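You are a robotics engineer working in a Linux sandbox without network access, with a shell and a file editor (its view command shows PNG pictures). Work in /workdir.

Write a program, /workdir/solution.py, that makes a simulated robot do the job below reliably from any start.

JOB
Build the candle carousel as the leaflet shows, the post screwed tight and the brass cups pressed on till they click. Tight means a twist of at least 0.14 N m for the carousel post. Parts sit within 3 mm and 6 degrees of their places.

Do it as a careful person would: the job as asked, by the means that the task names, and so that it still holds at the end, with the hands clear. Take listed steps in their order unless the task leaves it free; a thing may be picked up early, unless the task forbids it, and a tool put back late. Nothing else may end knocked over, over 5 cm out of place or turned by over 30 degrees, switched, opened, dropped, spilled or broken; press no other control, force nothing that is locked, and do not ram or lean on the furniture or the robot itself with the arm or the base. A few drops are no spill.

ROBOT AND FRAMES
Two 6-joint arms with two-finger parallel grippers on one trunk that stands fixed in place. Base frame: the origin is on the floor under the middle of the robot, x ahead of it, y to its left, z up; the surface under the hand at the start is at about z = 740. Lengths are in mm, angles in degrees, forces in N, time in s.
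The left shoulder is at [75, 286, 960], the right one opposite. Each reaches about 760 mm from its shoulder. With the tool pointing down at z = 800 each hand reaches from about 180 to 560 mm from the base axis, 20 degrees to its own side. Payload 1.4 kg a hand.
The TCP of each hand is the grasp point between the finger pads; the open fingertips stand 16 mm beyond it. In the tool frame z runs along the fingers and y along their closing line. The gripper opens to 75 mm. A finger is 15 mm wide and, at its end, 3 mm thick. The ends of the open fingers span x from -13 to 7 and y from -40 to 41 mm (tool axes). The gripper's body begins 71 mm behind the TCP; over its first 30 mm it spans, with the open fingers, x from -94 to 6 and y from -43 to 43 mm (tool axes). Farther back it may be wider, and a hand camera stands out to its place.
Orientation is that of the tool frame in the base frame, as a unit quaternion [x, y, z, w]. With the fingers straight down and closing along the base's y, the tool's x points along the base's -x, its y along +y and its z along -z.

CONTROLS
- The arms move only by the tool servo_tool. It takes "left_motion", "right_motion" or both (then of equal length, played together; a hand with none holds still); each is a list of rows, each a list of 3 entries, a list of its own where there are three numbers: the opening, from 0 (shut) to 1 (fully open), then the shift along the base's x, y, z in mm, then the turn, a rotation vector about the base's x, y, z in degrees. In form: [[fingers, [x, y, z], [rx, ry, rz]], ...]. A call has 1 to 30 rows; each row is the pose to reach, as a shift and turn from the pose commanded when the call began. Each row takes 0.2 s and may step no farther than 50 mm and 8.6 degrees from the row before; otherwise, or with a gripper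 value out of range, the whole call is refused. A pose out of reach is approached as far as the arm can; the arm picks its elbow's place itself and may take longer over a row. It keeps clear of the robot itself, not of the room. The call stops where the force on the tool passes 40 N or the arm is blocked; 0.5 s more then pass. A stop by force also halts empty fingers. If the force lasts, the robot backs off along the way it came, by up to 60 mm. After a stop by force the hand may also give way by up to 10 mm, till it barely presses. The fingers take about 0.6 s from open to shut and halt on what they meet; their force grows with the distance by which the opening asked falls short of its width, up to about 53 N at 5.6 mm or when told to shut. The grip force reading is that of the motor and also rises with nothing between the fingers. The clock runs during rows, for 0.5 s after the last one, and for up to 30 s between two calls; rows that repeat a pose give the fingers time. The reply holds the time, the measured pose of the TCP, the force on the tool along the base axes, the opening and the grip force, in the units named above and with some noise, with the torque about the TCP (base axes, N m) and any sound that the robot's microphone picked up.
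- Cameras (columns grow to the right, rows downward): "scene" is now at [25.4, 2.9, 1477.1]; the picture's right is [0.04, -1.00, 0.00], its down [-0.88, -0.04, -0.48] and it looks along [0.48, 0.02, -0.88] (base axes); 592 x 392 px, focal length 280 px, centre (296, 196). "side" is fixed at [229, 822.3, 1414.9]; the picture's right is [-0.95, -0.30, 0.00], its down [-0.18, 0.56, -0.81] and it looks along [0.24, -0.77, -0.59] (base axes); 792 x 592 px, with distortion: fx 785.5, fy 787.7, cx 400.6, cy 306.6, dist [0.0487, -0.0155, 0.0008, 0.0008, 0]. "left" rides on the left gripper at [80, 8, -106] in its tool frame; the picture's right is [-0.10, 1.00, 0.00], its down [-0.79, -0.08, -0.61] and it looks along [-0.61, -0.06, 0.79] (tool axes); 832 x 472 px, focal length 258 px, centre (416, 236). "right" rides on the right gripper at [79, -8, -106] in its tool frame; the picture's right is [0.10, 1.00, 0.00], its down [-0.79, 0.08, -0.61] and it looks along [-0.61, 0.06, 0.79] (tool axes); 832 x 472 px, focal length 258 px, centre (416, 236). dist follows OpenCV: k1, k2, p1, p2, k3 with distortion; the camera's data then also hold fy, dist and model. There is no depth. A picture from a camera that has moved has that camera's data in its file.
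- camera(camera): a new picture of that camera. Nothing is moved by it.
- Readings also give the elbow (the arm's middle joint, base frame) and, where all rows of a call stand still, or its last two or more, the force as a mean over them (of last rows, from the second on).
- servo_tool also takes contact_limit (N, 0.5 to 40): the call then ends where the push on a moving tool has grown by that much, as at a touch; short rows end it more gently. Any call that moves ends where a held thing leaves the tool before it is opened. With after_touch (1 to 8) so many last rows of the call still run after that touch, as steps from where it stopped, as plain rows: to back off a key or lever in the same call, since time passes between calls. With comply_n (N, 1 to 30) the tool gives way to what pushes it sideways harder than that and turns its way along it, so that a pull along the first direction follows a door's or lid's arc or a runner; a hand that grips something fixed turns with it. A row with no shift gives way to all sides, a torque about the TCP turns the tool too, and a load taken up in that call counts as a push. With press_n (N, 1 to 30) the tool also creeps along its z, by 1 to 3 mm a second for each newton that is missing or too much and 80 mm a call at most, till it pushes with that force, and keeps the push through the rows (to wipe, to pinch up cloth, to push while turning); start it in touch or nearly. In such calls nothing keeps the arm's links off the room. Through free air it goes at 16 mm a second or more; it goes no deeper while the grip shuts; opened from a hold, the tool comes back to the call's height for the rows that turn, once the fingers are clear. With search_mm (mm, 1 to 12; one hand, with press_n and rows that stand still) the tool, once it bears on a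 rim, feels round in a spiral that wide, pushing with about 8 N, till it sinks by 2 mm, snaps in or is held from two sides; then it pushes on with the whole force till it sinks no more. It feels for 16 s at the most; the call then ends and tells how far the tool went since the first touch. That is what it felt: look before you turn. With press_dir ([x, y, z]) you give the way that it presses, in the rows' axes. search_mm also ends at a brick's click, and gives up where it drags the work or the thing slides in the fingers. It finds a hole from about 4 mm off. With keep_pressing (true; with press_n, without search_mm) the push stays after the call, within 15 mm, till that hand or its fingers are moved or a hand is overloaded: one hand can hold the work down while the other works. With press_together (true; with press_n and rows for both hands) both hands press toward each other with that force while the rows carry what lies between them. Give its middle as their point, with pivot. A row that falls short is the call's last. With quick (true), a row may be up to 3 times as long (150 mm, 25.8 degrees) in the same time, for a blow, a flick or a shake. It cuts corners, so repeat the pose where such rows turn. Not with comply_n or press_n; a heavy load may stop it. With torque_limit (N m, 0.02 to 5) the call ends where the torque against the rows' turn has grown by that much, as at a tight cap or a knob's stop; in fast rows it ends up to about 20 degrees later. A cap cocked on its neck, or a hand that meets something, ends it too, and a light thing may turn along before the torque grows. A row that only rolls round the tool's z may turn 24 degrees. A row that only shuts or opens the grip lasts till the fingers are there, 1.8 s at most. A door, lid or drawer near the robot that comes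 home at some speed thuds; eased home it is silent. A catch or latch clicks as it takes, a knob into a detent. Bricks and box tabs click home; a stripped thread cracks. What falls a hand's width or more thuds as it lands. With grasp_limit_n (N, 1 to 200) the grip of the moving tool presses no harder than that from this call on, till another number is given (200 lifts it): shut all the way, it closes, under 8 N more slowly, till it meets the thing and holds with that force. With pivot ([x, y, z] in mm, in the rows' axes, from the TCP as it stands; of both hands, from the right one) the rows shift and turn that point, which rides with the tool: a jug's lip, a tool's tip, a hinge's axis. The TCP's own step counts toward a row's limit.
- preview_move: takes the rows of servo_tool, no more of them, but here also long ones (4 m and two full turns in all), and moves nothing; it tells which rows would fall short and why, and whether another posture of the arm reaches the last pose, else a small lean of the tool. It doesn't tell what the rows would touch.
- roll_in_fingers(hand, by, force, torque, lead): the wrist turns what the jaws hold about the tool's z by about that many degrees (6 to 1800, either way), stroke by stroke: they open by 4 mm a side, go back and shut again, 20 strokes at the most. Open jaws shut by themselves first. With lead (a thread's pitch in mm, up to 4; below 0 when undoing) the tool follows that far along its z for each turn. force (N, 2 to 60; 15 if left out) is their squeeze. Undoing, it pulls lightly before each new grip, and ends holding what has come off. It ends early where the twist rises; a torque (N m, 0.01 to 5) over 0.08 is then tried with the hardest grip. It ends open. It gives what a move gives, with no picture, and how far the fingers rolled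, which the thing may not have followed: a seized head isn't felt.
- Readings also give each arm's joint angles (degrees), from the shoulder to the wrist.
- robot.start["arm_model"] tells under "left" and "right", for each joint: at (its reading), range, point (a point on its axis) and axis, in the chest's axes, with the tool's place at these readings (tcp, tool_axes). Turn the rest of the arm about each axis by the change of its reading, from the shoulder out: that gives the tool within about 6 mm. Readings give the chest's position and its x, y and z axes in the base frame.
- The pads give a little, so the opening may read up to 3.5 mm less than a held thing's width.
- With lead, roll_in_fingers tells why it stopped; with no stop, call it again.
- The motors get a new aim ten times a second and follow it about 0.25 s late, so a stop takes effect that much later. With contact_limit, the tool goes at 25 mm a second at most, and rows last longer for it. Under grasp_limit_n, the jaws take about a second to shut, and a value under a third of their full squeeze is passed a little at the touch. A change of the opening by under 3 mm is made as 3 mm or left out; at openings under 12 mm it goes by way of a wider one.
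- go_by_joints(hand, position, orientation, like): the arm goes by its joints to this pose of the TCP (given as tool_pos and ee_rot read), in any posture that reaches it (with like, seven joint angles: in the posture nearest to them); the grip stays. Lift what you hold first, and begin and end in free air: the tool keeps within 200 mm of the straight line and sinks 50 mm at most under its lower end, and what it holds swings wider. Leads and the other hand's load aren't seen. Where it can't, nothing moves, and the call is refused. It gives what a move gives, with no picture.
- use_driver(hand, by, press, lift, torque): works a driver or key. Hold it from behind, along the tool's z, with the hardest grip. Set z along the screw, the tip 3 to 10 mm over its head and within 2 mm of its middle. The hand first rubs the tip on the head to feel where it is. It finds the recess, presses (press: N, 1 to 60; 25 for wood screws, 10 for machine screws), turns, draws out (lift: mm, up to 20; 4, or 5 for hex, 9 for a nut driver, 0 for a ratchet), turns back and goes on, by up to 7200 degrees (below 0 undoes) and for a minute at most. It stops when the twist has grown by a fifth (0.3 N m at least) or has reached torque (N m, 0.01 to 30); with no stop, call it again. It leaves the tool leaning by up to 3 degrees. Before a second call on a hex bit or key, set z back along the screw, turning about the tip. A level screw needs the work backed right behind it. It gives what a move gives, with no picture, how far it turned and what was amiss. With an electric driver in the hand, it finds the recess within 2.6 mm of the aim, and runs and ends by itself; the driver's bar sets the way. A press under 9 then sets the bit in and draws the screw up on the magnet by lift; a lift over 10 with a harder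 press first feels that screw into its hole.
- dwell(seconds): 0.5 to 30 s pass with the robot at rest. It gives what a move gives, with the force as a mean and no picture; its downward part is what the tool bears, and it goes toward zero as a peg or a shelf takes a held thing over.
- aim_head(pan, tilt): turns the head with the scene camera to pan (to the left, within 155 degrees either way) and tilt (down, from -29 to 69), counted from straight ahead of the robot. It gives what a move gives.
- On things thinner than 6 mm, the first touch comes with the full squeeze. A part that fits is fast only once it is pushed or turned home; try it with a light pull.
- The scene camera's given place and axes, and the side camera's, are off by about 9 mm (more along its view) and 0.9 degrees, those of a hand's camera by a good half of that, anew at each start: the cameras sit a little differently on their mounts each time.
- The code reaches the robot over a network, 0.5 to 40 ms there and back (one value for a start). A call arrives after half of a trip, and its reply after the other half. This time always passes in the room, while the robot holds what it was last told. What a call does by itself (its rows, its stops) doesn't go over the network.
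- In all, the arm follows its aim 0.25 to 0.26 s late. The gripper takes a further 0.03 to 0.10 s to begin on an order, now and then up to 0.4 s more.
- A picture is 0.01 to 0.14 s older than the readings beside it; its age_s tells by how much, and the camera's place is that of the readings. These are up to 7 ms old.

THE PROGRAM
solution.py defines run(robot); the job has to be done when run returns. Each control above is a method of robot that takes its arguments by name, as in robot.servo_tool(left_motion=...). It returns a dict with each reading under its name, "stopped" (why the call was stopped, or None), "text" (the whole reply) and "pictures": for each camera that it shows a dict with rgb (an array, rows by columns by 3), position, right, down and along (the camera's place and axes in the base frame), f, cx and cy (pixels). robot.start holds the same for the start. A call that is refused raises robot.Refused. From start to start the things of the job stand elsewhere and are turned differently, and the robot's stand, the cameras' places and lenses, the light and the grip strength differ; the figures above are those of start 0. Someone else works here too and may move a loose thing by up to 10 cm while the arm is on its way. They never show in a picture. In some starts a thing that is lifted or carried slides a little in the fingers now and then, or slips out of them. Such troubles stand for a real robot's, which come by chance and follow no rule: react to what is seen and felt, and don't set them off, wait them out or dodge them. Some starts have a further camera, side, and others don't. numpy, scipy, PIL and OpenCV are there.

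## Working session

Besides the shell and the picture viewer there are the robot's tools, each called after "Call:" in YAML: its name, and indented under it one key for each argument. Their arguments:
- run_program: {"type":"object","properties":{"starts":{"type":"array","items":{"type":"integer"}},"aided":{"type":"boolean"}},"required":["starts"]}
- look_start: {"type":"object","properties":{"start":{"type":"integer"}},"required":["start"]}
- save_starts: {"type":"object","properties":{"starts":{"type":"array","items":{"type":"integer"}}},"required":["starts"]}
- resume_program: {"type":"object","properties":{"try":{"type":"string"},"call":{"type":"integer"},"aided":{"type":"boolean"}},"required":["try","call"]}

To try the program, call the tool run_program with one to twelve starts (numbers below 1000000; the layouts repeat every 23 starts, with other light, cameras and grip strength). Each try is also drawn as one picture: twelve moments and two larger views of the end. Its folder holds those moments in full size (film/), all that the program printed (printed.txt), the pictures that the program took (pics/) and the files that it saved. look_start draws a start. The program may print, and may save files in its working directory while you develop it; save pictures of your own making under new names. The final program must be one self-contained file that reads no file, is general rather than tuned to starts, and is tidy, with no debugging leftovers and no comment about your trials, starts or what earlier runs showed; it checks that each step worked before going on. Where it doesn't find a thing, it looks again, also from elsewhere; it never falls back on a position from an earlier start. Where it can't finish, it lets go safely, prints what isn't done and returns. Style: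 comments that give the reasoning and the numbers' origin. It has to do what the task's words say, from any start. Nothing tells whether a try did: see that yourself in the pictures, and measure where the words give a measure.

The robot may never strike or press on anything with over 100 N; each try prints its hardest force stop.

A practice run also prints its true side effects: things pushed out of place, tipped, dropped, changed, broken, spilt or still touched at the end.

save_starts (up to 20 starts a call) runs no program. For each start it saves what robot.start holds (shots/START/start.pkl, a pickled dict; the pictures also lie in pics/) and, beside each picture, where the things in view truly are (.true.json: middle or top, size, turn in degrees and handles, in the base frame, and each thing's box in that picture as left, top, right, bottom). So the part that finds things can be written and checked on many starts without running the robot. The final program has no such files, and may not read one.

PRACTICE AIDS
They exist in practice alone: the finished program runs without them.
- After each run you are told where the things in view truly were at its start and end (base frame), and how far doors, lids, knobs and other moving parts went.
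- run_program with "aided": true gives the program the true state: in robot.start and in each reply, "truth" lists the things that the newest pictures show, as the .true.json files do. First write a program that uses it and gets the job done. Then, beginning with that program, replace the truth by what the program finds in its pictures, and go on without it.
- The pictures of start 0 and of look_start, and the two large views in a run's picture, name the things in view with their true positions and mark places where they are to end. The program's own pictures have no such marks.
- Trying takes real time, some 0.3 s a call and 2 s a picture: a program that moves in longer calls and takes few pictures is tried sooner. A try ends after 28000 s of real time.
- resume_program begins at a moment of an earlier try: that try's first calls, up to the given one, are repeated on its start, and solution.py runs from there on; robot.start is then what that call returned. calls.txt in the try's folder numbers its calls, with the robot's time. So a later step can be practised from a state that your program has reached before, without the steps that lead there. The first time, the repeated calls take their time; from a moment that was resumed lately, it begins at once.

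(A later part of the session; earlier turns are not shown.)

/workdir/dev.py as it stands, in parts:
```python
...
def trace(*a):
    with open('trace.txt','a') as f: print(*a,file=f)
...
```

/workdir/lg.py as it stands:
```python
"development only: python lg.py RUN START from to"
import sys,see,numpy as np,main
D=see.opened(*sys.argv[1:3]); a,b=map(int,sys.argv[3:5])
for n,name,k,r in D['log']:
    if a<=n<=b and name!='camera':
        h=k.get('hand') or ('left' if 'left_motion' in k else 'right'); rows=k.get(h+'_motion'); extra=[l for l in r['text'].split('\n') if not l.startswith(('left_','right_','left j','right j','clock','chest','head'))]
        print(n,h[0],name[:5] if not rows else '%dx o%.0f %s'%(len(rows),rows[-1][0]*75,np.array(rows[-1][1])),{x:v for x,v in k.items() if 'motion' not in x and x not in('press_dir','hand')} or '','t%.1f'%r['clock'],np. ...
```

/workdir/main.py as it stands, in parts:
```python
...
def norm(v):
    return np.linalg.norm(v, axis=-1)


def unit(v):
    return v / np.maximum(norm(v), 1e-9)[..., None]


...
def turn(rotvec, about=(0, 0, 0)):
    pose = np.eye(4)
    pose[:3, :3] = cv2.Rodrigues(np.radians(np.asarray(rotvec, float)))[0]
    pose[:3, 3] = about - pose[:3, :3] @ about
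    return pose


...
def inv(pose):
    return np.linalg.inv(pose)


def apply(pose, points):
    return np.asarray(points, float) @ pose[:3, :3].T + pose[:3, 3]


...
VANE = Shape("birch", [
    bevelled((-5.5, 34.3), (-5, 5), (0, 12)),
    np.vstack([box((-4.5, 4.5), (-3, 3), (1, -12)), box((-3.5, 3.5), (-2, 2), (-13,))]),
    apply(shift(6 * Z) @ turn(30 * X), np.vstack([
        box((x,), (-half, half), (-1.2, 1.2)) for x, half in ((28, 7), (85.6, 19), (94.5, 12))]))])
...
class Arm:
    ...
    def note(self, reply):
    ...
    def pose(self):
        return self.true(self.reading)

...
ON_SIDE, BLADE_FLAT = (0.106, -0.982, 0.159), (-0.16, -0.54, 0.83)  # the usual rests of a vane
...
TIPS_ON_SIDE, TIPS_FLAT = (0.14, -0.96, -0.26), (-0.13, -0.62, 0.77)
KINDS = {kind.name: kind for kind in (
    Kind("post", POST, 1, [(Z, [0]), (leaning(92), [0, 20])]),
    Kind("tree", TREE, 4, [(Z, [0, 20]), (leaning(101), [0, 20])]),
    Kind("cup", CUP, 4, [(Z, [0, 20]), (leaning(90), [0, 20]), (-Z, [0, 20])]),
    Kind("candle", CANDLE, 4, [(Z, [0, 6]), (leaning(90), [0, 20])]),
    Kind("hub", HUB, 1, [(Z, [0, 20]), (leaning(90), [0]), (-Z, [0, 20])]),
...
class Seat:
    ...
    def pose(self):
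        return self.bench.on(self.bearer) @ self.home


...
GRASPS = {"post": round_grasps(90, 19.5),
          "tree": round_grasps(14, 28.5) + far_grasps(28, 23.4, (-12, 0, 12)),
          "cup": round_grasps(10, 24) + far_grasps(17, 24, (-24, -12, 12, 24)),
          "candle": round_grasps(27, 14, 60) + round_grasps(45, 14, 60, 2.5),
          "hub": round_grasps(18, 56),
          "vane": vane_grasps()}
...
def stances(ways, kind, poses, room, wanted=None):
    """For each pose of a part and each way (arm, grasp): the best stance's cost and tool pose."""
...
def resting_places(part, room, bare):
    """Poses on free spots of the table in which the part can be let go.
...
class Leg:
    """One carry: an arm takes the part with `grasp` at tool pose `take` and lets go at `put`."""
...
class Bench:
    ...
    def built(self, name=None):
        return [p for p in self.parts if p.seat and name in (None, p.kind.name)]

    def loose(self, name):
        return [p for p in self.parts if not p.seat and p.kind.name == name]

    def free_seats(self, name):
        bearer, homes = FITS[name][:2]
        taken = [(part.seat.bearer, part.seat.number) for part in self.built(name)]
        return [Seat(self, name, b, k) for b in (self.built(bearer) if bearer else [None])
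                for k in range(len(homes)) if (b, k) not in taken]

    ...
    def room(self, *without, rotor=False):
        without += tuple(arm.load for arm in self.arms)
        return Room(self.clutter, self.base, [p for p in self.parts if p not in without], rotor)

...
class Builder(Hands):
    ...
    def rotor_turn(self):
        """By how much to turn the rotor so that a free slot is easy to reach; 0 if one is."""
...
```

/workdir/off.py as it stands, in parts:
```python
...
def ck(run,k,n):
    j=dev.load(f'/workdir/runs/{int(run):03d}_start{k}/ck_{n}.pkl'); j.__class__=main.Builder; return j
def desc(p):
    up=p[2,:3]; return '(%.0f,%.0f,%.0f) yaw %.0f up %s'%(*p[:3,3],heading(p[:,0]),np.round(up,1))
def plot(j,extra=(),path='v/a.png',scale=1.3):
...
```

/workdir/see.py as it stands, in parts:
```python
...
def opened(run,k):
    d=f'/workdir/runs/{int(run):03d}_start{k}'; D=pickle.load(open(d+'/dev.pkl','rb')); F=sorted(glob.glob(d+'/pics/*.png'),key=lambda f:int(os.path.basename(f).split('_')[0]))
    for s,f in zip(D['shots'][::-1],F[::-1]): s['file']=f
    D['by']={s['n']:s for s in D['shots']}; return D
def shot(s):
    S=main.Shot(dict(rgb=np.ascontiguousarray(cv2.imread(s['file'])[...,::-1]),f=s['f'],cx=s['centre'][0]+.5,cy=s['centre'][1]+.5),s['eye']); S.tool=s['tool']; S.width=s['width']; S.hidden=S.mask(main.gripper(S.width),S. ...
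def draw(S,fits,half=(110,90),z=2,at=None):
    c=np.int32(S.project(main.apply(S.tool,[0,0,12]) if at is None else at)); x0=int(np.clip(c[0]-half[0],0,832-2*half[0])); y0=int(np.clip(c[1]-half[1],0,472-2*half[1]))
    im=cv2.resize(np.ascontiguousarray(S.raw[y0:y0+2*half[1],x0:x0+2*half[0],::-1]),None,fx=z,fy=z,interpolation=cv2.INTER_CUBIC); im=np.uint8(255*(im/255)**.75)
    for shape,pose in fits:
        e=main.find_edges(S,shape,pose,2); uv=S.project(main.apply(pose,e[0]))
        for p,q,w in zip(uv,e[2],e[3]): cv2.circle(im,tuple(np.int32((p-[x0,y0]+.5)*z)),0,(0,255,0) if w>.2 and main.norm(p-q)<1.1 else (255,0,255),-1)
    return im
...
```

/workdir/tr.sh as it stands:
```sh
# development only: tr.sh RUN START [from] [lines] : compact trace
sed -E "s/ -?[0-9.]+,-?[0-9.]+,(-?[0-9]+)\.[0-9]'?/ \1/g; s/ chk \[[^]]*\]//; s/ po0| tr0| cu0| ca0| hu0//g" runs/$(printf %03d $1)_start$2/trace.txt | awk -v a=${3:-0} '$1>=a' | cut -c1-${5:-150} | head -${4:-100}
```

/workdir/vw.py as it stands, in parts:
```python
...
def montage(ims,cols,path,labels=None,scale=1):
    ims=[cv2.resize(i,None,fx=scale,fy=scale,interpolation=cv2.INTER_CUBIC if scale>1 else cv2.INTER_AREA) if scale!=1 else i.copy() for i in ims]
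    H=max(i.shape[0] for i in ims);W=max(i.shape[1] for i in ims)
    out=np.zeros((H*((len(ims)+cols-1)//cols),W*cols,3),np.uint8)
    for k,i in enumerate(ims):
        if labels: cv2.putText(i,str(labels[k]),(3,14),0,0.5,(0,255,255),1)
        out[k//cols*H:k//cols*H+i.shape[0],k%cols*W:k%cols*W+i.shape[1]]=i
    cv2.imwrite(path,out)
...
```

```bash
cd /workdir; export OMP_NUM_THREADS=1 OPENBLAS_NUM_THREADS=1; python lg.py 36 1 143 202 60; echo; python lg.py 36 6 124 156 60
```

```text
143 l 2x o45 [ 3.5 -0.6 -0.3]  t272.6 [457.1 -11.6 866.7] F [-3.8  3.8  0.2] Mz -0.03 w 44.7 
144 l 2x o45 [ 1.9  0.3 -0.1]  t273.5 [459.8 -11.6 867.8] F [-0.9  2.2 -0.4] Mz 0.03 w 44.7 
145 l 2x o0 [0. 0. 0.] {'grasp_limit_n': 40} t275.2 [457.4  -9.5 864.9] F [ 1.1 -1.6  0.3] Mz 0.03 w 18.2 
146 l 2x o0 [ -0.4  -1.4 -11.5]  t276.1 [457.5  -9.5 863.9] F [ 1.2 -0.3  3.7] Mz 0.04 w 18.2 
147 l 24x o0 [-4.5  6.9 -1.2] {'torque_limit': 0.25} t281.5 [460.2  -2.7 863.9] F [1.5 0.9 2.9] Mz 0.09 w 18.1 
148 l 2x o0 [5.4 3.2 8.8]  t282.4 [460.8  -2.  864.3] F [ 0.5 -0.3 -0.3] Mz -0.01 w 18.1 
149 l 2x o45 [0. 0. 0.] {'grasp_limit_n': 200} t283.6 [461.3  -1.9 864. ] F [0.5 0.6 0.7] Mz 0.01 w 45.1 
150 l 24x o45 [ -0.7 -10.    4.4]  t288.9 [459.5 -11.8 869.3] F [-3.6  3.6 -1.3] Mz -0.01 w 45.1 
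152 l 2x o45 [ 1.2  0.4 -2.9]  t290.0 [460.3 -10.  862.7] F [-3.8  3.3 -0.2] Mz 0.02 w 45.1 
153 l 2x o45 [ 0.7 -1.2  2.4]  t291.0 [462.1 -13.  869. ] F [-1.1  2.4 -0.3] Mz 0.0 w 45.1 
154 l 2x o45 [-0.7  1.  -2.6]  t291.9 [460.4 -11.1 861.4] F [ 1.8 -0.3  1. ] Mz -0.02 w 45.1 
155 l 2x o0 [0. 0. 0.] {'grasp_limit_n': 40} t293.8 [460.2 -10.3 861.8] F [-1.7  0.8 -0.2] Mz -0.05 w 18.1 
156 l 2x o0 [ 0.2 -0.6 -9.7]  t294.8 [459.8 -11.1 861. ] F [-4.5  4.4  0.8] Mz -0.1 w 18.1 
157 l 30x o0 [-5.8  6.7 -1.1] {'torque_limit': 0.25} t301.3 [460.9  -6.  860.5] F [-1.3  2.1 -0.5] Mz 0.06 w 17.9 
158 l 6x o0 [ 0.5  0.3 -0. ] {'torque_limit': 0.25} t303.1 [461.7  -5.5 860.6] F [-0.3  1.4  1.6] Mz -0.02 w 17.9 
159 l 2x o0 [ 6.4 -0.8 10.1]  t304.0 [462.4  -5.3 861.4] F [-0.3  0.4  0.2] Mz 0.0 w 17.9 
160 l 2x o45 [0. 0. 0.] {'grasp_limit_n': 200} t305.1 [462.4  -5.  860.9] F [ 1.8 -1.  -0.2] Mz 0.0 w 44.9 
161 l 24x o45 [-0.9 -6.1  3.1]  t310.4 [461.4 -11.1 866.9] F [-4.4  3.4 -0.5] Mz 0.01 w 44.9 
163 l 2x o45 [ 1.7 -1.6 -1.5]  t311.6 [463.6 -12.8 866.7] F [-1.8  2.4 -0.4] Mz -0.02 w 44.9 
164 l 2x o45 [ 0.  -0.9 -1.3]  t312.5 [463.4 -13.2 864.5] F [-0.3 -0.1 -0.4] Mz -0.02 w 44.9 
165 l 2x o0 [0. 0. 0.] {'grasp_limit_n': 40} t314.3 [463.  -13.1 863.4] F [-1.5  2.5 -0.8] Mz -0.02 w 18.3 
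166 l 2x o0 [ 0.5  0.1 -9.8]  t315.2 [463.9 -11.6 862.6] F [-1.2  0.6  4.1] Mz 0.03 w 18.3 
167 l 30x o0 [-6.9  7.7 -1.2] {'torque_limit': 0.25} t321.7 [463.   -9.5 862.6] F [ 4.5 -2.7  2.1] Mz 0.16 w 18.3 
168 l 6x o0 [ 0.3  0.5 -0. ] {'torque_limit': 0.25} t324.3 [459.1 -11.7 862. ] F [-1.1  0.1  1.4] Mz 0.16 w 18.3 
169 l 2x o0 [ 1.8 -6.8  8.6]  t325.2 [459.3 -12.8 862.2] F [-2.8  2.4  0.4] Mz -0.04 w 18.3 
170 l 2x o45 [0. 0. 0.] {'grasp_limit_n': 200} t326.3 [459.  -12.7 861. ] F [ 0.6 -1.3 -0.1] Mz 0.02 w 45.4 
171 l 24x o45 [ 5.  -1.3  4.6]  t331.7 [462.3 -13.4 864.1] F [ 2.4 -2.6  0.9] Mz -0.04 w 45.4 
173 l 2x o45 [-2.8 -5.1  1.1]  t332.8 [459.8 -18.8 868.6] F [-2.2  2.6 -1.4] Mz 0.0 w 45.4 
174 l 2x o45 [-0.5 -1.6 -2.5]  t333.7 [460.1 -19.9 866.2] F [-2.   2.4 -1.5] Mz -0.02 w 45.4 
175 l 2x o45 [-0.8 -0.7 -0.6]  t334.7 [459.9 -20.3 866.3] F [-0.4  1.2 -0.7] Mz 0.02 w 45.4 
176 l 2x o0 [0. 0. 0.] {'grasp_limit_n': 40} t336.4 [458.2 -18.9 862.2] F [-2.7  2.1  0.4] Mz 0.02 w 18.3 
177 l 3x o0 [-0.6  0.4 -9.6]  t337.5 [457.3 -20.4 861.6] F [ 2.9 -3.8  5. ] Mz -0.01 w 18.3 
178 l 30x o0 [-4.9 10.6 -1.2] {'torque_limit': 0.25} t338.7 [458.6 -20.  861.7] F [-2.7  1.2  0.1] Mz -0.08 w 18.3 stopped in row 3 (left hand): the torque grew by the amount 
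179 l 1x o0 [-0.3 -1.1 -3.2]  t339.4 [458.2 -20.9 861.7] F [-5.6  5.8 -0.1] Mz -0.08 w 18.3 
180 l 2x o45 [0. 0. 0.] {'grasp_limit_n': 200} t340.5 [457.8 -20.4 858.4] F [ 1.3 -1.3  0.7] Mz -0.02 w 45.4 
181 l 5x o45 [0.7 0.4 6.9]  t342.1 [459.  -20.5 866.7] F [-4.4  4.1 -0.7] Mz -0.01 w 45.4 
183 l 2x o0 [0. 0. 0.] {'grasp_limit_n': 40} t344.0 [457.9 -20.2 866.3] F [ 0.7 -0.7  0.8] Mz 0.05 w 18.8 
184 l 22x o0 [-30.1   0.7  -0.1]  t348.9 [446.3 -16.5 870.5] F [ 4.4 -0.1  1.2] Mz -0.07 w 18.8 
185 l 2x o0 [16.7  4.1  3.7]  t349.9 [448.7 -15.7 870.3] F [-0.4  2.3 -1.7] Mz -0.03 w 18.8 
186 l 2x o45 [0. 0. 0.] {'grasp_limit_n': 200} t351.0 [447.9 -16.3 870.7] F [-0.6  1.  -0.1] Mz 0.03 w 44.7 
188 l 11x o75 [-0.3  1.8 60.2]  t353.9 [444.7 -13.4 930.7] F [-0.9  1.5 -0.1] Mz 0.0 w 74.8 
189 l 17x o75 [-215.3  444.2   50.9]  t358.1 [229.9 430.7 979.9] F [ 1.2 -0.4  0.3] Mz 0.04 w 74.8 
190 r 22x o45 [232.6 411.9 -82.9]  t363.2 [463.9 -16.4 898.7] F [-5.  -2.7 -0.7] Mz 0.01 w 45.4 
192 r 6x o45 [ -2.4  -1.2 -37. ]  t365.1 [459.7 -18.5 860.6] F [-2.  -0.7 -0.5] Mz -0.02 w 45.4 
194 r 2x o45 [1.8 0.9 0.7]  t366.3 [460.5 -17.1 861.8] F [-6.5 -3.8 -1.2] Mz 0.03 w 45.4 
195 r 2x o45 [ 1.  -0.8 -0.2]  t367.2 [462.6 -18.  862.5] F [-2.  -0.8  0.3] Mz -0.03 w 45.4 
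196 r 2x o0 [0. 0. 0.] {'grasp_limit_n': 40} t368.9 [462.2 -18.  860. ] F [-0.8 -0.5  0.6] Mz 0.05 w 18.3 
197 r 3x o0 [ -1.3   1.2 -11. ]  t370.1 [461.8 -16.9 859.1] F [3.5 2.3 5.1] Mz 0.08 w 18.3 
198 r 30x o0 [-4.8  2.7 -1.4] {'torque_limit': 0.25} t371.2 [460.5 -18.1 859.4] F [-3.8 -2.8  1.3] Mz 0.0 w 18.3 stopped in row 3 (right hand): the torque grew by the amount
199 r 1x o0 [ 0.3 -1.2 -1.9]  t371.9 [461.7 -19.3 859.5] F [2.8 1.3 0.8] Mz 0.03 w 18.3 
200 r 2x o45 [0. 0. 0.] {'grasp_limit_n': 200} t373.0 [461.4 -18.2 859.3] F [-1.3 -0.4  0.1] Mz 0.01 w 45.4 
201 r 5x o45 [0.9 1.2 4.1]  t374.6 [463.3 -17.2 863.7] F [-5.3 -2.1 -0.7] Mz -0.06 w 45.4 

124 r 2x o0 [0. 0. 0.] {'grasp_limit_n': 40} t246.8 [472.7 -93.  866.2] F [0.2 0.3 0.6] Mz -0.01 w 18.6 
125 r 2x o0 [ -0.5  -0.8 -13. ]  t247.7 [473.6 -93.8 865.6] F [0.8 0.9 6.5] Mz 0.01 w 18.6 
126 r 30x o0 [-4.8  0.5 -0.4] {'torque_limit': 0.25} t254.2 [470.  -93.8 864.4] F [-4.2 -1.4  2.6] Mz 0.05 w 18.5 
127 r 1x o0 [ 0.  0. -0.] {'torque_limit': 0.25} t255.0 [470.2 -93.8 864.6] F [-2.1 -0.1  3.7] Mz 0.05 w 18.5 
128 r 2x o0 [ 3.1 -0.2 12.8]  t255.9 [469.7 -93.5 865.3] F [-0.6  0.  -0.1] Mz -0.01 w 18.5 
129 r 2x o45 [0. 0. 0.] {'grasp_limit_n': 200} t257.0 [470.2 -93.1 866.1] F [ 2.9  1.1 -0.7] Mz 0.03 w 45.5 
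130 r 30x o45 [ 1.8 -0.6 -0.3]  t263.6 [472.4 -94.9 865.3] F [-2.1 -0.7 -0.2] Mz -0.02 w 45.5 
131 r 2x o45 [-0.1  0.2  0. ]  t264.5 [473.1 -94.4 864.4] F [0.6 1.6 0.1] Mz -0.02 w 45.5 
133 r 2x o0 [0. 0. 0.] {'grasp_limit_n': 40} t267.0 [473.5 -93.9 864.3] F [-1.4 -0.3 -0.4] Mz 0.02 w 18.5 
134 r 2x o0 [  0.5   0.8 -12.3]  t267.9 [474.2 -93.6 863.7] F [2.5 1.1 4.7] Mz 0.03 w 18.5 
135 r 30x o0 [-3.5 -2.8 -0.5] {'torque_limit': 0.25} t274.3 [472.6 -96.9 864.1] F [ 2.3  0.3 -0.1] Mz -0.01 w 18.5 stopped in row 24 (right hand): the torque grew by the amoun
136 r 1x o0 [ 0.2 -1.1 -0.4]  t275.0 [472.5 -96.8 863.7] F [-3.7 -2.  -0.9] Mz 0.03 w 18.5 
137 r 2x o45 [0. 0. 0.] {'grasp_limit_n': 200} t276.1 [472.3 -96.9 863.9] F [-1.9 -0.2 -0.6] Mz -0.03 w 44.5 
138 r 17x o45 [0.4 4.2 0.1]  t280.1 [472.1 -94.  862. ] F [-2.2 -0.9 -0.2] Mz -0.03 w 44.5 
140 r 2x o0 [0. 0. 0.] {'grasp_limit_n': 40} t282.5 [473.7 -93.3 862.9] F [-0.3  0.3 -0.4] Mz -0.06 w 18.5 
141 r 17x o0 [-41.    0.2  -1. ]  t286.4 [449.4 -92.7 866.2] F [4.2 1.3 0.3] Mz 0.0 w 18.5 
142 r 3x o0 [19.7  0.5  5.2]  t287.6 [452.6 -94.1 866. ] F [-3.3 -2.1 -1.1] Mz -0.04 w 18.5 
143 r 2x o45 [0. 0. 0.] {'grasp_limit_n': 200} t288.7 [451.5 -94.4 865.9] F [0.3 0.6 0.8] Mz -0.02 w 45.4 
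145 r 8x o75 [-2.1 -2.9 60. ]  t291.1 [448.9 -97.1 924.3] F [ 1.2  0.4 -0.3] Mz -0.03 w 75.0 
146 r 5x o45 [ 9.8  1.8 -4.9]  t292.8 [458.8 -95.1 924.3] F [-2.2 -2.6 -0.5] Mz -0.05 w 45.0 
148 r 6x o45 [  0.4  -0.4 -61.2]  t294.8 [459.6 -94.9 864.6] F [1.5 0.3 0.6] Mz -0.05 w 45.0 
150 r 2x o0 [0. 0. 0.] {'grasp_limit_n': 40} t297.2 [459.8 -94.8 861.8] F [0.7 0.4 0. ] Mz -0.05 w 18.3 
151 r 2x o0 [ -0.9   0.5 -10.9]  t298.1 [460.2 -94.2 861.4] F [1.  1.3 4.3] Mz -0.01 w 18.3 
152 r 30x o0 [-3.1 -2.4 -0.5] {'torque_limit': 0.25} t299.1 [459.7 -94.1 861.9] F [-0.5  0.4  0. ] Mz 0.01 w 18.1 stopped in row 3 (right hand): the torque grew by the amount
153 r 1x o0 [ 1.1 -0.3 -2.8]  t299.9 [460.1 -94.4 861.5] F [-4.  -1.6 -0.6] Mz 0.0 w 18.1 
154 r 2x o45 [0. 0. 0.] {'grasp_limit_n': 200} t301.0 [461.3 -94.2 861.6] F [-0.8 -0.1 -0.2] Mz 0.02 w 45.1 
155 r 2x o45 [-1.6  0.2  3.9]  t301.9 [460.1 -94.8 862.1] F [ 0.2 -0.4 -0.4] Mz 0.0 w 45.1 
```

```bash
cd /workdir; export OMP_NUM_THREADS=1 OPENBLAS_NUM_THREADS=1; cat > e.py <<'E'
from off import *
ims=[]
for k,n in((17,1050),(13,1097)):
    j=ck(36,k,n); v=j.loose('vane')[0]; print(k,desc(v.pose),'fail',np.flatnonzero(v.failures))
    ways=j.ways('vane'); room=j.room(v)
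    c=stances(ways,v.kind,[v.pose],room)[0][0]; N=len(GRASPS['vane']); print('take',[(ways[i][0].name[0],i%N,round(c[i],1)) for i in np.flatnonzero(np.isfinite(c))])
    c=stances(ways,v.kind,[s.pose for s in j.free_seats('vane')],room)[0][0]; print('put',[(ways[i][0].name[0],i%N,round(c[i],1)) for i in np.flatnonzero(np.isfinite(c)) if ways[i][1].awkward<9])
    later=j.room(v,rotor=True); P=resting_places(v,later,j.bare)[0]; print(len(P),'places',j.rotor_turn())
    ims.append(plot(j,path=None,scale=0.8))
cv2.imwrite('v/a.png',np.vstack(ims))
E
python e.py
```

```text
17 (679,401,743) yaw -85 up [ 0.2 -1.   0.2] fail []
take [('l', np.int64(170), np.float64(3.4)), ('l', np.int64(171), np.float64(3.6))]
put []
1186 places 0
13 (564,163,764) yaw 89 up [-0.1  0.   1. ] fail []
take [('l', np.int64(49), np.float64(3.7)), ('l', np.int64(50), np.float64(3.4)), ('l', np.int64(51), np.float64(3.2)), ('l', np.int64(52), np.float64(3.9)), ('l', np.int64(53), np.float64(3.3)), ('l', np.int64(54), np.float64(3.8)), ('l', np.int64(55), np.float64(3.5))]
put [('r', np.int64(0), np.float64(1.0)), ('r', np.int64(1), np.float64(0.9)), ('r', np.int64(2), np.float64(1.1))]
1187 places 0
```

View /workdir/v/a.png

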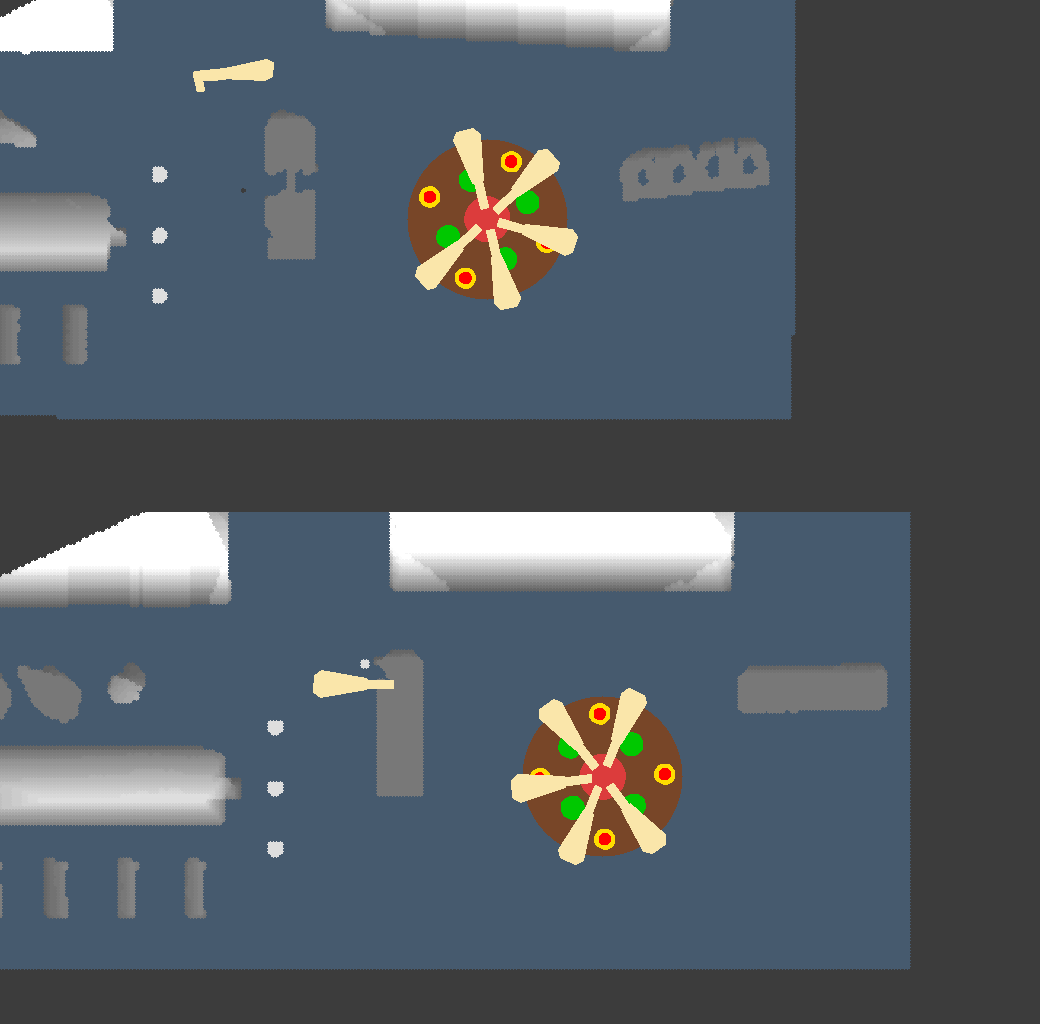

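```bash
cd /workdir; export OMP_NUM_THREADS=1 OPENBLAS_NUM_THREADS=1; cat > e.py <<'E'
from off import *
j=ck(36,17,1050); hub, room = j.built("hub")[0], j.room(*j.built("vane"))
ways=[(a,g) for a,g in j.ways('vane') if g.awkward<9]; angles=np.arange(-180,180,10)
poses=[hub.pose@turn(a*Z)@s.home for a in angles for s in j.free_seats('vane')]
c=stances(ways,KINDS['vane'],poses,room)[0]+[g.awkward for _,g in ways]
print([(int(a),round(r.min(),1),int(r.argmin())) for a,r in zip(angles,c) if np.isfinite(r.min())])
j=ck(36,13,1097); v=j.loose('vane')[0]; later=j.room(v,rotor=True); P,risk,settles=resting_places(v,later,j.bare); ways=j.ways('vane')
c=stances(ways[48:56],v.kind,P,later)[0]; print(np.isfinite(c).sum(0))
c=stances(ways[48:56],v.kind,[v.pose],later)[0]; print(c)
leg=Leg(j,v,j.free_seats('vane'),True); print(leg.cost,leg.choice)
print(j.clutter[(j.clutter[:,2]>820)&(norm(j.clutter[:,:2]-[590,195])<20)].mean(0))
E
python e.py
```

```text
[(-160, np.float64(4.3), 5), (-150, np.float64(4.2), 5), (-140, np.float64(4.1), 5), (-130, np.float64(4.1), 5), (-120, np.float64(4.1), 5), (-110, np.float64(4.0), 5), (-100, np.float64(4.0), 5), (-90, np.float64(4.0), 5), (-80, np.float64(4.1), 5), (-70, np.float64(4.0), 5), (-60, np.float64(4.1), 5), (-50, np.float64(4.3), 5), (-40, np.float64(5.1), 11), (-30, np.float64(5.2), 11), (10, np.float64(3.5), 1), (20, np.float64(2.8), 1), (90, np.float64(7.0), 6), (130, np.float64(6.8), 0), (140, np.float64(3.4), 1)]
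[0 0 0 0 0 0 0 0]
[[inf 3.7 3.4 3.2 3.9 3.3 3.8 3.5]]
inf 0
[590. 194. 826.]
```

```bash
cd /workdir; cat sv.py see.py t2.py t.py
```

```text
"development only: python sv.py RUN START N [from]: redoes the survey that ended at call N"
from off import *
import see,sys
def shots_of(run,k,n,j,first=None):
    D=see.opened(run,k); S=[s for s in D['shots'] if s['n']<=n]; out=[]
    while S and S[-1]['tag']=='pictures' and S[-1]['n']>(first or -1): out.insert(0,S.pop())
    res=[]
    for s in out:
        a=j.arms[s['arm']=='right']; x=see.shot(s); x.arm=a; x.rec=s
        c=json.load(open(s['file'][:-3]+'json')); x.reading=camera_pose(c)@inv(a.given_mount); res.append(a.place(x))
    return res
import json
if __name__=='__main__':
    run,k,n=sys.argv[1:4]; j=ck(run,k,n); S=shots_of(run,k,int(n),j); t=time.time(); j.take_stock(S); print(len(S),'%.1fs'%(time.time()-t))
    for p in j.parts: print(p.kind.name,'built' if p.seat else '',desc(p.pose))
    plot(j)
"development only: python see.py RUN START n1 n2 .. -> v/a.png with overlays; no numbers lists the shots"
import sys,glob,pickle,os,cv2,numpy as np,main,vw
np.set_printoptions(precision=1,suppress=True,linewidth=190)
def opened(run,k):
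    d=f'/workdir/runs/{int(run):03d}_start{k}'; D=pickle.load(open(d+'/dev.pkl','rb')); F=sorted(glob.glob(d+'/pics/*.png'),key=lambda f:int(os.path.basename(f).split('_')[0]))
    for s,f in zip(D['shots'][::-1],F[::-1]): s['file']=f
    D['by']={s['n']:s for s in D['shots']}; return D
def shot(s):
    S=main.Shot(dict(rgb=np.ascontiguousarray(cv2.imread(s['file'])[...,::-1]),f=s['f'],cx=s['centre'][0]+.5,cy=s['centre'][1]+.5),s['eye']); S.tool=s['tool']; S.width=s['width']; S.hidden=S.mask(main.gripper(S.width),S.tool,2); return S
def draw(S,fits,half=(110,90),z=2,at=None):
    c=np.int32(S.project(main.apply(S.tool,[0,0,12]) if at is None else at)); x0=int(np.clip(c[0]-half[0],0,832-2*half[0])); y0=int(np.clip(c[1]-half[1],0,472-2*half[1]))
    im=cv2.resize(np.ascontiguousarray(S.raw[y0:y0+2*half[1],x0:x0+2*half[0],::-1]),None,fx=z,fy=z,interpolation=cv2.INTER_CUBIC); im=np.uint8(255*(im/255)**.75)
    for shape,pose in fits:
        e=main.find_edges(S,shape,pose,2); uv=S.project(main.apply(pose,e[0]))
        for p,q,w in zip(uv,e[2],e[3]): cv2.circle(im,tuple(np.int32((p-[x0,y0]+.5)*z)),0,(0,255,0) if w>.2 and main.norm(p-q)<1.1 else (255,0,255),-1)
    return im
if __name__=='__main__':
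    o=dict(a.split('=') for a in sys.argv[1:] if '=' in a); A=[a for a in sys.argv[1:] if '=' not in a]; ims=[]; lab=[]
    if len(A)==2:
        for s in opened(*A)['shots']:
            if s['tag']!='pictures': print(s['n'],s['arm'][0],s['tag'],*['%s %.2f/%d %s'%(f['shape'],f['share'],f['count'],main.gap(f['pose'],f['prior'])) for f in s['fits']])
        sys.exit()
    k=A[1]
    for a in A[2:]:
        if ':' in a: k,a=a.split(':')
        s=opened(A[0],k)['by'][int(a)]; last={f['shape']:f for f in s['fits']}; h=int(o.get('h',90))
        ims.append(draw(shot(s),[] if 'raw' in o else [(getattr(main,n),f['pose']) for n,f in last.items() if n!='?'],(min(int(h*1.2),416),min(h,236)),float(o.get('z',2)))); lab.append(f'{k}:{a}')
    vw.montage(ims,int(o.get('c',3)),'v/a.png',lab)
from off import *
import sys
ims=[]
for k in sys.argv[1:]:
    j=first(k); im=plot(j,path=None,scale=0.7)[:, 70:-100]; cv2.putText(im,str(k),(10,30),0,1,(0,0,255),2); ims.append(im)
cv2.imwrite('v/a.png',np.vstack([np.hstack(ims[i:i+2]) for i in range(0,len(ims),2)]))
from off import *
import see,sys
for a in sys.argv[2:]:
    k,n=a.split(':'); D=see.opened(sys.argv[1],k); n=int(n); nxt=min([m for m in D['marks'] if m>n]+[1e9]); L={x[0]:x[3] for x in D['log']}
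    for s in D['shots']:
        if n<s['n']<=nxt and s['tag']=='take':
            r=[L[m] for m in range(s['n'],s['n']-3,-1) if 'left_tool_pos' in L[m]][0]; q=np.array(r[s['arm']+'_joint angles'])
            print(a,s['n'],np.int32(q[[0,1,3,4,5,6]]),*['%.2f/%d %s'%(f['share'],f['count'],np.int32(np.round(gap(f['pose'],f['prior'])))) for f in s['fits']],desc(s['fits'][-1]['pose']))
```

```bash
cd /workdir; export OMP_NUM_THREADS=1 OPENBLAS_NUM_THREADS=1; python t.py 36 6:536 6:588 13:749 13:794 19:811 19:845 19:907 19:640 17:496 13:415; cat > e.py <<'E'
from off import *
import see,vw
ims=[];lab=[]
for k,n in ((6,536),(13,749),(19,811),(19,907)):
    D=see.opened(36,k); nxt=min(m for m in D['marks'] if m>n)
    S=[s for s in D['shots'] if n<s['n']<=nxt and s['tag']=='take']
    for s in S[:1]:
        for pose in (s['fits'][0]['prior'],max(s['fits'],key=lambda f:f['share'])['pose']):
            ims.append(see.draw(see.shot(s),[(VANE,pose)],(100,75),2.4,apply(s['fits'][0]['prior'],VANE.middle))); lab.append('%d:%d'%(k,s['n']))
vw.montage(ims,4,'v/a.png',lab)
E
python e.py
```

```text
6:536 539 [ 71  55  62  39 112 -39] 0.23/97 [-5 -4 -4  4 -3  1] 0.62/93 [-1 -4 -1  3 -9  1] (351,172,751) yaw 89 up [-0.1 -0.7  0.7]
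6:536 542 [ 73  63  62  27 123 -34] 0.34/95 [ 1 -3 -2  2 -2  0] (352,169,749) yaw 89 up [-0.1 -0.7  0.7]
6:588 591 [  62   22  121    3   78 -100] 0.98/85 [-1 -1  0  4 -2  0] (304,135,753) yaw 156 up [-0.2 -0.6  0.8]
6:588 594 [ 63  35 121 -14  78 -99] 0.79/85 [ 0  1 -1  1  0  1] (304,136,751) yaw 157 up [-0.2 -0.6  0.8]
13:749 753 [-20  51  74  84  74  94] 0.22/89 [ 1  1 -2  1  5  1] 0.62/91 [ 2 -6 -1  2  5 -7] (396,-309,751) yaw -130 up [-0.1 -0.6  0.8]
13:749 756 [-22  56  83  75  72  99] 0.64/84 [ 2  0  4 10 11  1] (398,-310,755) yaw -131 up [-0.1 -0.8  0.6]
13:794 796 [ 22  33  87  54  89 -70] 1.00/143 [ 1  1 -2  1  6  0] (456,164,763) yaw 90 up [-0.  0.  1.]
13:794 799 [ 21  45  82  53  88 -71] 0.96/184 [-1 -2 -1  0 -1  0] (455,162,762) yaw 90 up [-0.1 -0.   1. ]
19:811 814 [ -7  53  73  86  86 103] 0.14/90 [ 1 -2  1  3  0 -1] 0.60/83 [ 0 -3  0  5 11 -4] (393,-271,752) yaw -128 up [-0.1 -0.7  0.7]
19:845 848 [ 29   9 128  29  91  52] 0.87/118 [1 0 3 3 2 0] 0.87/118 [1 0 3 3 2 0] (293,-117,746) yaw -27 up [ 0.1 -1.   0.2]
19:845 851 [ 27  21 131  15  88  51] 0.96/154 [ 0  0 -2 -1 -1  0] (293,-116,744) yaw -27 up [ 0.1 -1.   0.2]
19:907 909 [-22  56  63  83  63 -30] 1.00/73 [-2  1  0 -6  1 -1] (390,341,753) yaw -4 up [-0.2 -0.6  0.8]
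19:907 912 [-21  62  65  79  58 -31] 0.94/87 [ 1 -3 -2 -1 -1  1] (391,339,750) yaw -4 up [-0.1 -0.6  0.8]
19:640 642 [34 45 70 53 93  4] 0.99/231 [-1  0  0  0  0  0] (438,-53,737) yaw 2 up [0. 0. 1.]
19:640 645 [34 49 78 41 93  5] 0.00/259 [0 0 0 0 0 0] (438,-53,737) yaw 2 up [0. 0. 1.]
17:496 498 [12 57 56 27 96 11] 0.96/81 [-1  1 -1  0  0 -1] (654,-176,739) yaw -2 up [-0.  0.  1.]
17:496 501 [13 62 62 17 97 12] 0.00/80 [0 0 0 0 0 0] (654,-176,739) yaw -2 up [-0.  0.  1.]
13:415 417 [ 5 33 91 42 89  2] 0.96/55 [7 6 1 0 0 0] (473,-253,741) yaw 2 up [0. 0. 1.]
13:415 420 [ 5 41 94 31 89  3] 0.00/77 [0 0 0 0 0 0] (473,-253,741) yaw 2 up [0. 0. 1.]
```

View /workdir/v/a.png

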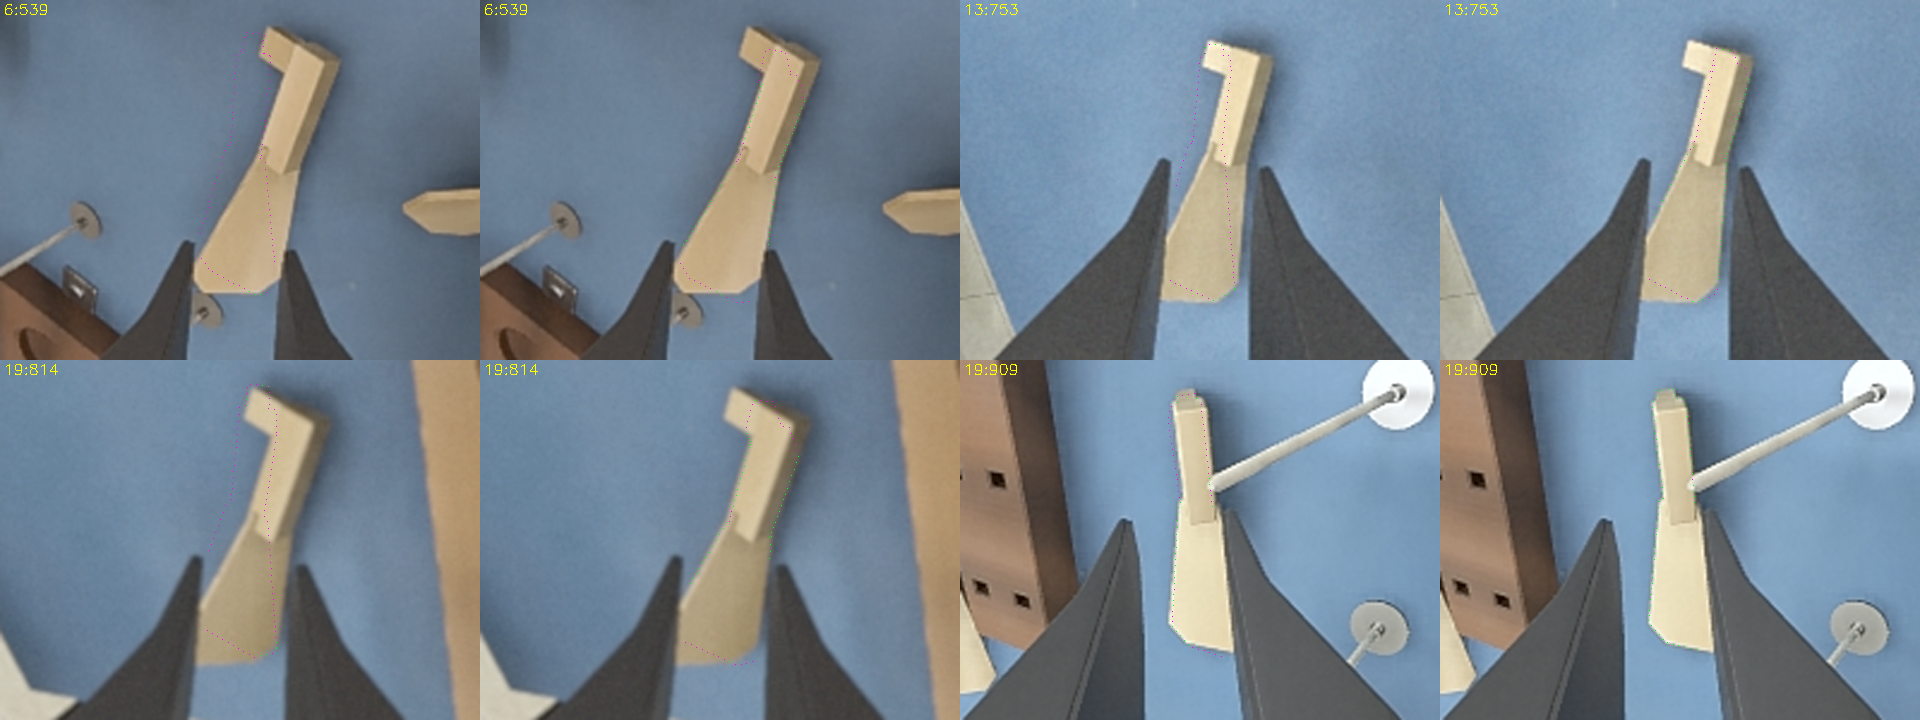

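```bash
cd /workdir; export OMP_NUM_THREADS=1 OPENBLAS_NUM_THREADS=1; cat > e.py <<'E'
from off import *
import see,re
for k in (1,6,13,17,19):
    D=see.opened(36,k); L={x[0]:x for x in D['log']}; M=sorted(D['marks'])
    for l in open(f'runs/036_start{k}/trace.txt'):
        w=l.split()
        if w[1]=='vane' and w[4][0]=='>' and 'TROUBLE' not in l:
            n=int(w[0]); nxt=min(m for m in M if m>n); S=[s for s in D['shots'] if n<s['n']<=nxt and s['tag']=='set_down'][-1]
            f=max(S['fits'],key=lambda f:f['share']); held=inv(S['tool'])@f['pose']; j=ck(36,k,nxt); arm=j.arms[S['arm']=='right']
            op=[m for m in range(S['n'],nxt+1) if 'grasp_limit_n' in L[m][2]][0]; arm.note(L[op-1][3]); p=arm.pose@held; up=p[2,:3]
            print(k,n,w[2],w[3],'share %.2f'%f['share'],'release roll %.0f pitch %.0f low %.1f'%(np.degrees(np.arctan2(-up[1],up[2])),np.degrees(np.arcsin(up[0])),apply(p,VANE.corners)[:,2].min()-740),'w',L[op-1][3][arm.name+'_gripper_width'],'->',desc(j.last.pose), 'slope %.2f'%arm.pose[2,1])
E
python e.py; python -c "
from main import *
for u in (BLADE_FLAT,TIPS_FLAT,ON_SIDE): u=unit(np.array(u)); print(np.degrees(np.arctan2(-u[1],u[2])),np.degrees(np.arcsin(u[0])))"; sh tr.sh 36 6 490 30 60;  sh tr.sh 36 19 700 30 60; sh tr.sh 36 13 640 30 60
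```

```text
1 664 l 102 share 0.97 release roll 81 pitch 6 low -1.4 w 11.5 -> (242,-221,745) yaw 65 up [ 0.1 -1.   0.2] slope -0.15
1 756 r 15 share 0.90 release roll 32 pitch -9 low -1.0 w 11.2 -> (354,-276,752) yaw -3 up [-0.2 -0.5  0.8] slope 0.84
1 836 l 21 share 0.98 release roll 33 pitch -9 low -1.1 w 11.2 -> (403,-311,752) yaw -163 up [-0.2 -0.5  0.8] slope -0.83
1 888 r 17 share 1.00 release roll 31 pitch -9 low -2.4 w 11.1 -> (393,-313,752) yaw -3 up [-0.2 -0.5  0.8] slope 0.84
1 947 l 21 share 0.99 release roll 81 pitch 6 low -3.3 w 11.2 -> (242,118,745) yaw 65 up [ 0.1 -1.   0.2] slope -0.15
1 1009 r 15 share 0.91 release roll 32 pitch -10 low -1.3 w 11.2 -> (331,-296,752) yaw -3 up [-0.2 -0.5  0.8] slope 0.83
6 500 l 175 share 1.00 release roll 33 pitch -10 low 1.3 w 8.1 -> (367,174,752) yaw 97 up [-0.2 -0.5  0.8] slope -0.15
6 517 l 169 share 0.68 release roll 80 pitch 6 low -2.6 w 7.8 -> (331,52,745) yaw -135 up [ 0.1 -1.   0.2] slope -0.12
6 573 l 22 share 0.86 release roll 37 pitch -9 low -1.8 w 11.2 -> (305,136,752) yaw 157 up [-0.2 -0.5  0.8] slope -0.79
6 634 r 20 share 1.00 release roll 31 pitch -10 low -2.7 w 11.1 -> (396,-374,752) yaw -143 up [-0.2 -0.5  0.8] slope -0.84
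6 682 r 18 share 0.89 release roll 38 pitch -7 low -1.0 w 11.1 -> (318,-297,752) yaw 57 up [-0.2 -0.5  0.8] slope -0.80
6 728 l 9 share 0.97 release roll 34 pitch -9 low -1.4 w 9.1 -> (319,-41,752) yaw 57 up [-0.2 -0.5  0.8] slope 0.55
6 779 l 72 share 0.82 release roll 81 pitch 6 low 1.5 w 11.4 -> (322,83,745) yaw -35 up [ 0.1 -1.   0.2] slope 0.05
6 799 r 15 share 0.90 release roll 33 pitch -10 low -1.2 w 10.9 -> (316,-397,752) yaw -3 up [-0.2 -0.5  0.8] slope 0.83
6 873 r 16 share 0.95 release roll 33 pitch -9 low -1.5 w 11.2 -> (318,-399,752) yaw -3 up [-0.2 -0.5  0.8] slope 0.83
13 662 l 173 share 0.89 release roll 81 pitch 6 low -3.2 w 8.0 -> (322,100,745) yaw 65 up [ 0.1 -1.   0.2] slope 0.10
13 684 r 15 share 0.98 release roll 33 pitch -9 low -1.6 w 11.2 -> (420,-385,752) yaw -23 up [-0.2 -0.5  0.8] slope 0.83
13 732 l 20 share 0.97 release roll 32 pitch -9 low -2.4 w 11.2 -> (385,-303,752) yaw -123 up [-0.2 -0.5  0.8] slope -0.84
13 794 l 8 share 1.00 release roll 34 pitch -9 low -3.4 w 9.1 -> (334,37,752) yaw 77 up [-0.2 -0.5  0.8] slope 0.55
13 833 l 8 share 0.99 release roll 33 pitch -9 low -3.2 w 9.1 -> (316,-38,752) yaw 57 up [-0.2 -0.5  0.8] slope 0.55
13 911 l 23 share 0.99 release roll 81 pitch 6 low -3.6 w 11.0 -> (257,37,745) yaw 85 up [ 0.1 -1.   0.2] slope -0.16
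13 927 r 15 share 0.74 release roll 32 pitch -9 low -0.9 w 11.0 -> (403,-384,752) yaw -23 up [-0.2 -0.5  0.8] slope 0.84
13 971 r 21 share 0.99 release roll 38 pitch -8 low -4.2 w 11.2 -> (361,-367,752) yaw -163 up [-0.2 -0.5  0.8] slope -0.79
13 1128 l 10 share 1.00 release roll 34 pitch -9 low -3.5 w 9.1 -> (333,36,752) yaw 77 up [-0.2 -0.5  0.8] slope 0.55
17 887 l 21 share 0.98 release roll 33 pitch -9 low -2.2 w 11.3 -> (383,123,752) yaw 157 up [-0.2 -0.5  0.8] slope -0.83
17 934 l 9 share 0.99 release roll 34 pitch -9 low -3.6 w 9.0 -> (383,320,752) yaw 177 up [-0.2 -0.5  0.8] slope 0.54
17 975 l 23 share 0.98 release roll 81 pitch 6 low -3.2 w 11.0 -> (425,306,745) yaw -175 up [ 0.1 -1.   0.2] slope -0.15
17 994 l 20 share 0.98 release roll 32 pitch -9 low -3.1 w 11.3 -> (376,285,752) yaw -143 up [-0.2 -0.5  0.8] slope -0.84
19 701 l 15 share 1.00 release roll 39 pitch -8 low -0.9 w 11.1 -> (515,322,752) yaw -3 up [-0.2 -0.5  0.8] slope 0.77
19 717 l 69 share 0.94 release roll 73 pitch 1 low -11.9 w 11.5 -> (292,-133,745) yaw -15 up [ 0.1 -1.   0.2] slope 0.33
19 795 l 21 share 0.96 release roll 38 pitch -7 low -2.1 w 11.1 -> (385,-264,752) yaw -123 up [-0.2 -0.5  0.8] slope -0.78
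19 845 r 14 share 0.96 release roll 38 pitch -7 low -0.7 w 11.1 -> (522,35,752) yaw -23 up [-0.2 -0.5  0.8] slope 0.79
19 890 l 15 share 1.00 release roll 38 pitch -8 low -1.6 w 11.1 -> (391,341,752) yaw -3 up [-0.2 -0.5  0.8] slope 0.78
19 952 l 174 share 1.00 release roll 39 pitch -7 low -0.8 w 8.0 -> (464,162,752) yaw -3 up [-0.2 -0.5  0.8] slope -0.14
19 992 r 20 share 0.97 release roll 37 pitch -8 low -2.7 w 11.1 -> (391,-271,752) yaw -123 up [-0.2 -0.5  0.8] slope -0.79
19 1035 l 14 share 1.00 release roll 81 pitch 6 low -1.7 w 11.1 -> (486,62,745) yaw -75 up [ 0.1 -1.   0.2] slope 0.16
19 1053 r 14 share 0.94 release roll 39 pitch -8 low -1.9 w 11.1 -> (296,-260,752) yaw -3 up [-0.2 -0.5  0.8] slope 0.77
33.04812486997523 -9.178701023230031
38.84083697085691 -7.491473471280976
80.80280262689423 6.082217197615703
500 vane l 175 >13.4 7s w8.1
517 vane l 169 >14.8 7s w7.8
536 vane r 3 =2.5 5s w19.8 TROUBLE a vane is not where it wa
573 stock [456.1 -97.7] va6 []
573 vane l 22 >6.5 12s w11.2
588 vane r 3 =2.6 7s w9.1 43 18 [ 12 13 15 15 14 15 15 15 15
634 vane r 20 >8.4 15s w11.2
651 vane r 1 =5.6 13s w9.1 41 19 [ 13 13 13 13 15 15 10 9 3 
682 vane r 18 >9.5 14s w11.1
702 vane r 3 =3.9 2s w9.1 35 15 [ 11 11 9 8 3 4 ] 4 -0 P1 0 
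728 vane l 9 >7.3 7s w9.1
745 vane r 4 =4.9 17s w8.8 38 18 [ 10 11 9 9 3 4 ] 4 1 P1 1 
770 turn -90 True got -90
779 vane l 72 >10.8 10s w11.3
799 vane r 15 >5.5 13s w11.3
817 vane r 3 =2.6 2s w9.1 45 21 [ 12 14 13 14 13 14 14 13 13
864 turn -60 True got -55
873 vane r 16 >7.2 10s w11.2
891 vane r 4 =4.0 1s w8.8 41 20 [ 12 12 14 15 12 13 12 12 13
968 stock [455.4 -98.1] va0 []
701 vane l 15 >5.6 12s w11.1
717 vane l 69 >12.3 10s w11.5
733 vane l 3 =2.4 5s w9.0 35 25 [ 12 10 9 11 10 10 9 9 5 6 ]
764 vane l 3 =2.6 5s w9.2 42 22 [ 9 9 11 12 12 12 10 10 9 9 
795 vane l 21 >7.7 8s w11.1
811 vane r 3 =2.9 4s w19.7 TROUBLE a vane lies beyond the re
845 stock [292.4  41.8] va4 []
845 vane r 14 >7.5 16s w11.1
863 vane l 4 =4.1 5s w9.2 44 21 [ 10 10 10 10 9 8 4 4 ] 4 -0
890 vane l 15 >6.6 16s w11.1
907 vane l 2 =3.2 3s w5.7 TROUBLE the fingers closed to 5.7 
952 stock [292.6  41.4] va3 []
952 vane l 174 >11.6 13s w8.0
969 vane l 2 =2.9 2s w9.2 37 22 [ 9 9 3 3 ] 3 0 P1 1 0.92
992 vane r 20 >6.2 14s w11.1
1012 vane r 2 =3.1 2s w9.0 38 26 [ 8 5 ] 5 1 P1 1 0.94
1035 vane l 14 >8.6 11s w11.1
1053 vane r 14 >6.1 12s w11.1
1071 vane r 3 =2.7 1s w9.0 42 19 [ 14 14 13 14 13 14 14 14 1
1197 stock [292.2  41.3] va0 []
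662 vane l 173 >11.0 8s w8.0
684 vane r 15 >4.8 13s w11.2
701 vane r 3 =2.2 4s w9.1 45 18 [ 11 12 12 13 11 12 10 9 6 6
732 vane l 20 >6.7 12s w11.2
749 vane r 2 =3.6 3s w0.0 TROUBLE the fingers closed to 0.0 
794 stock [ 449.3 -102.1] va5 []
794 vane l 8 >5.8 8s w9.1
810 vane r 2 =3.3 3s w9.1 39 21 [ 8 8 0 1 ] 1 0.97
833 vane l 8 >5.8 10s w9.1
850 vane r 3 =3.2 4s w9.1 44 18 [ 12 12 11 11 8 8 4 4 ] 4 0 
877 vane l 10 >7.3 8s w20.1 TROUBLE a vane lies beyond the r
911 stock [ 449.5 -102.4] va3 []
911 vane l 23 >9.3 8s w11.0
927 vane r 15 >6.2 11s w11.2
945 vane r 3 =3.6 2s w9.1 48 17 [ 11 12 11 12 7 6 ] 6 2 -0 P
971 vane r 21 >9.7 19s w11.2
986 vane r 1 =6.6 14s w9.1 46 22 [ 12 12 9 7 3 3 ] 3 2 1 P2 
1014 turn 70 True got 70
1023 vane l 11 >8.5 5s w19.0 TROUBLE a vane is not where it 
1060 stock [ 449.2 -102.2] va1 []
1060 vane l 9 >5.6 4s w19.0 TROUBLE a vane is not where it w
1097 stock [ 449.9 -102.5] va1 []
1097 TROUBLE no hand can bring a vane to its seat
1128 stock [ 450.  -102.9] va1 []
1128 vane l 10 >6.8 4s w9.1
1148 vane r 2 =3.1 1s w9.1 43 20 [ 14 13 11 10 10 11 8 9 6 5
1209 stock [ 449.2 -102.7] va0 []
```

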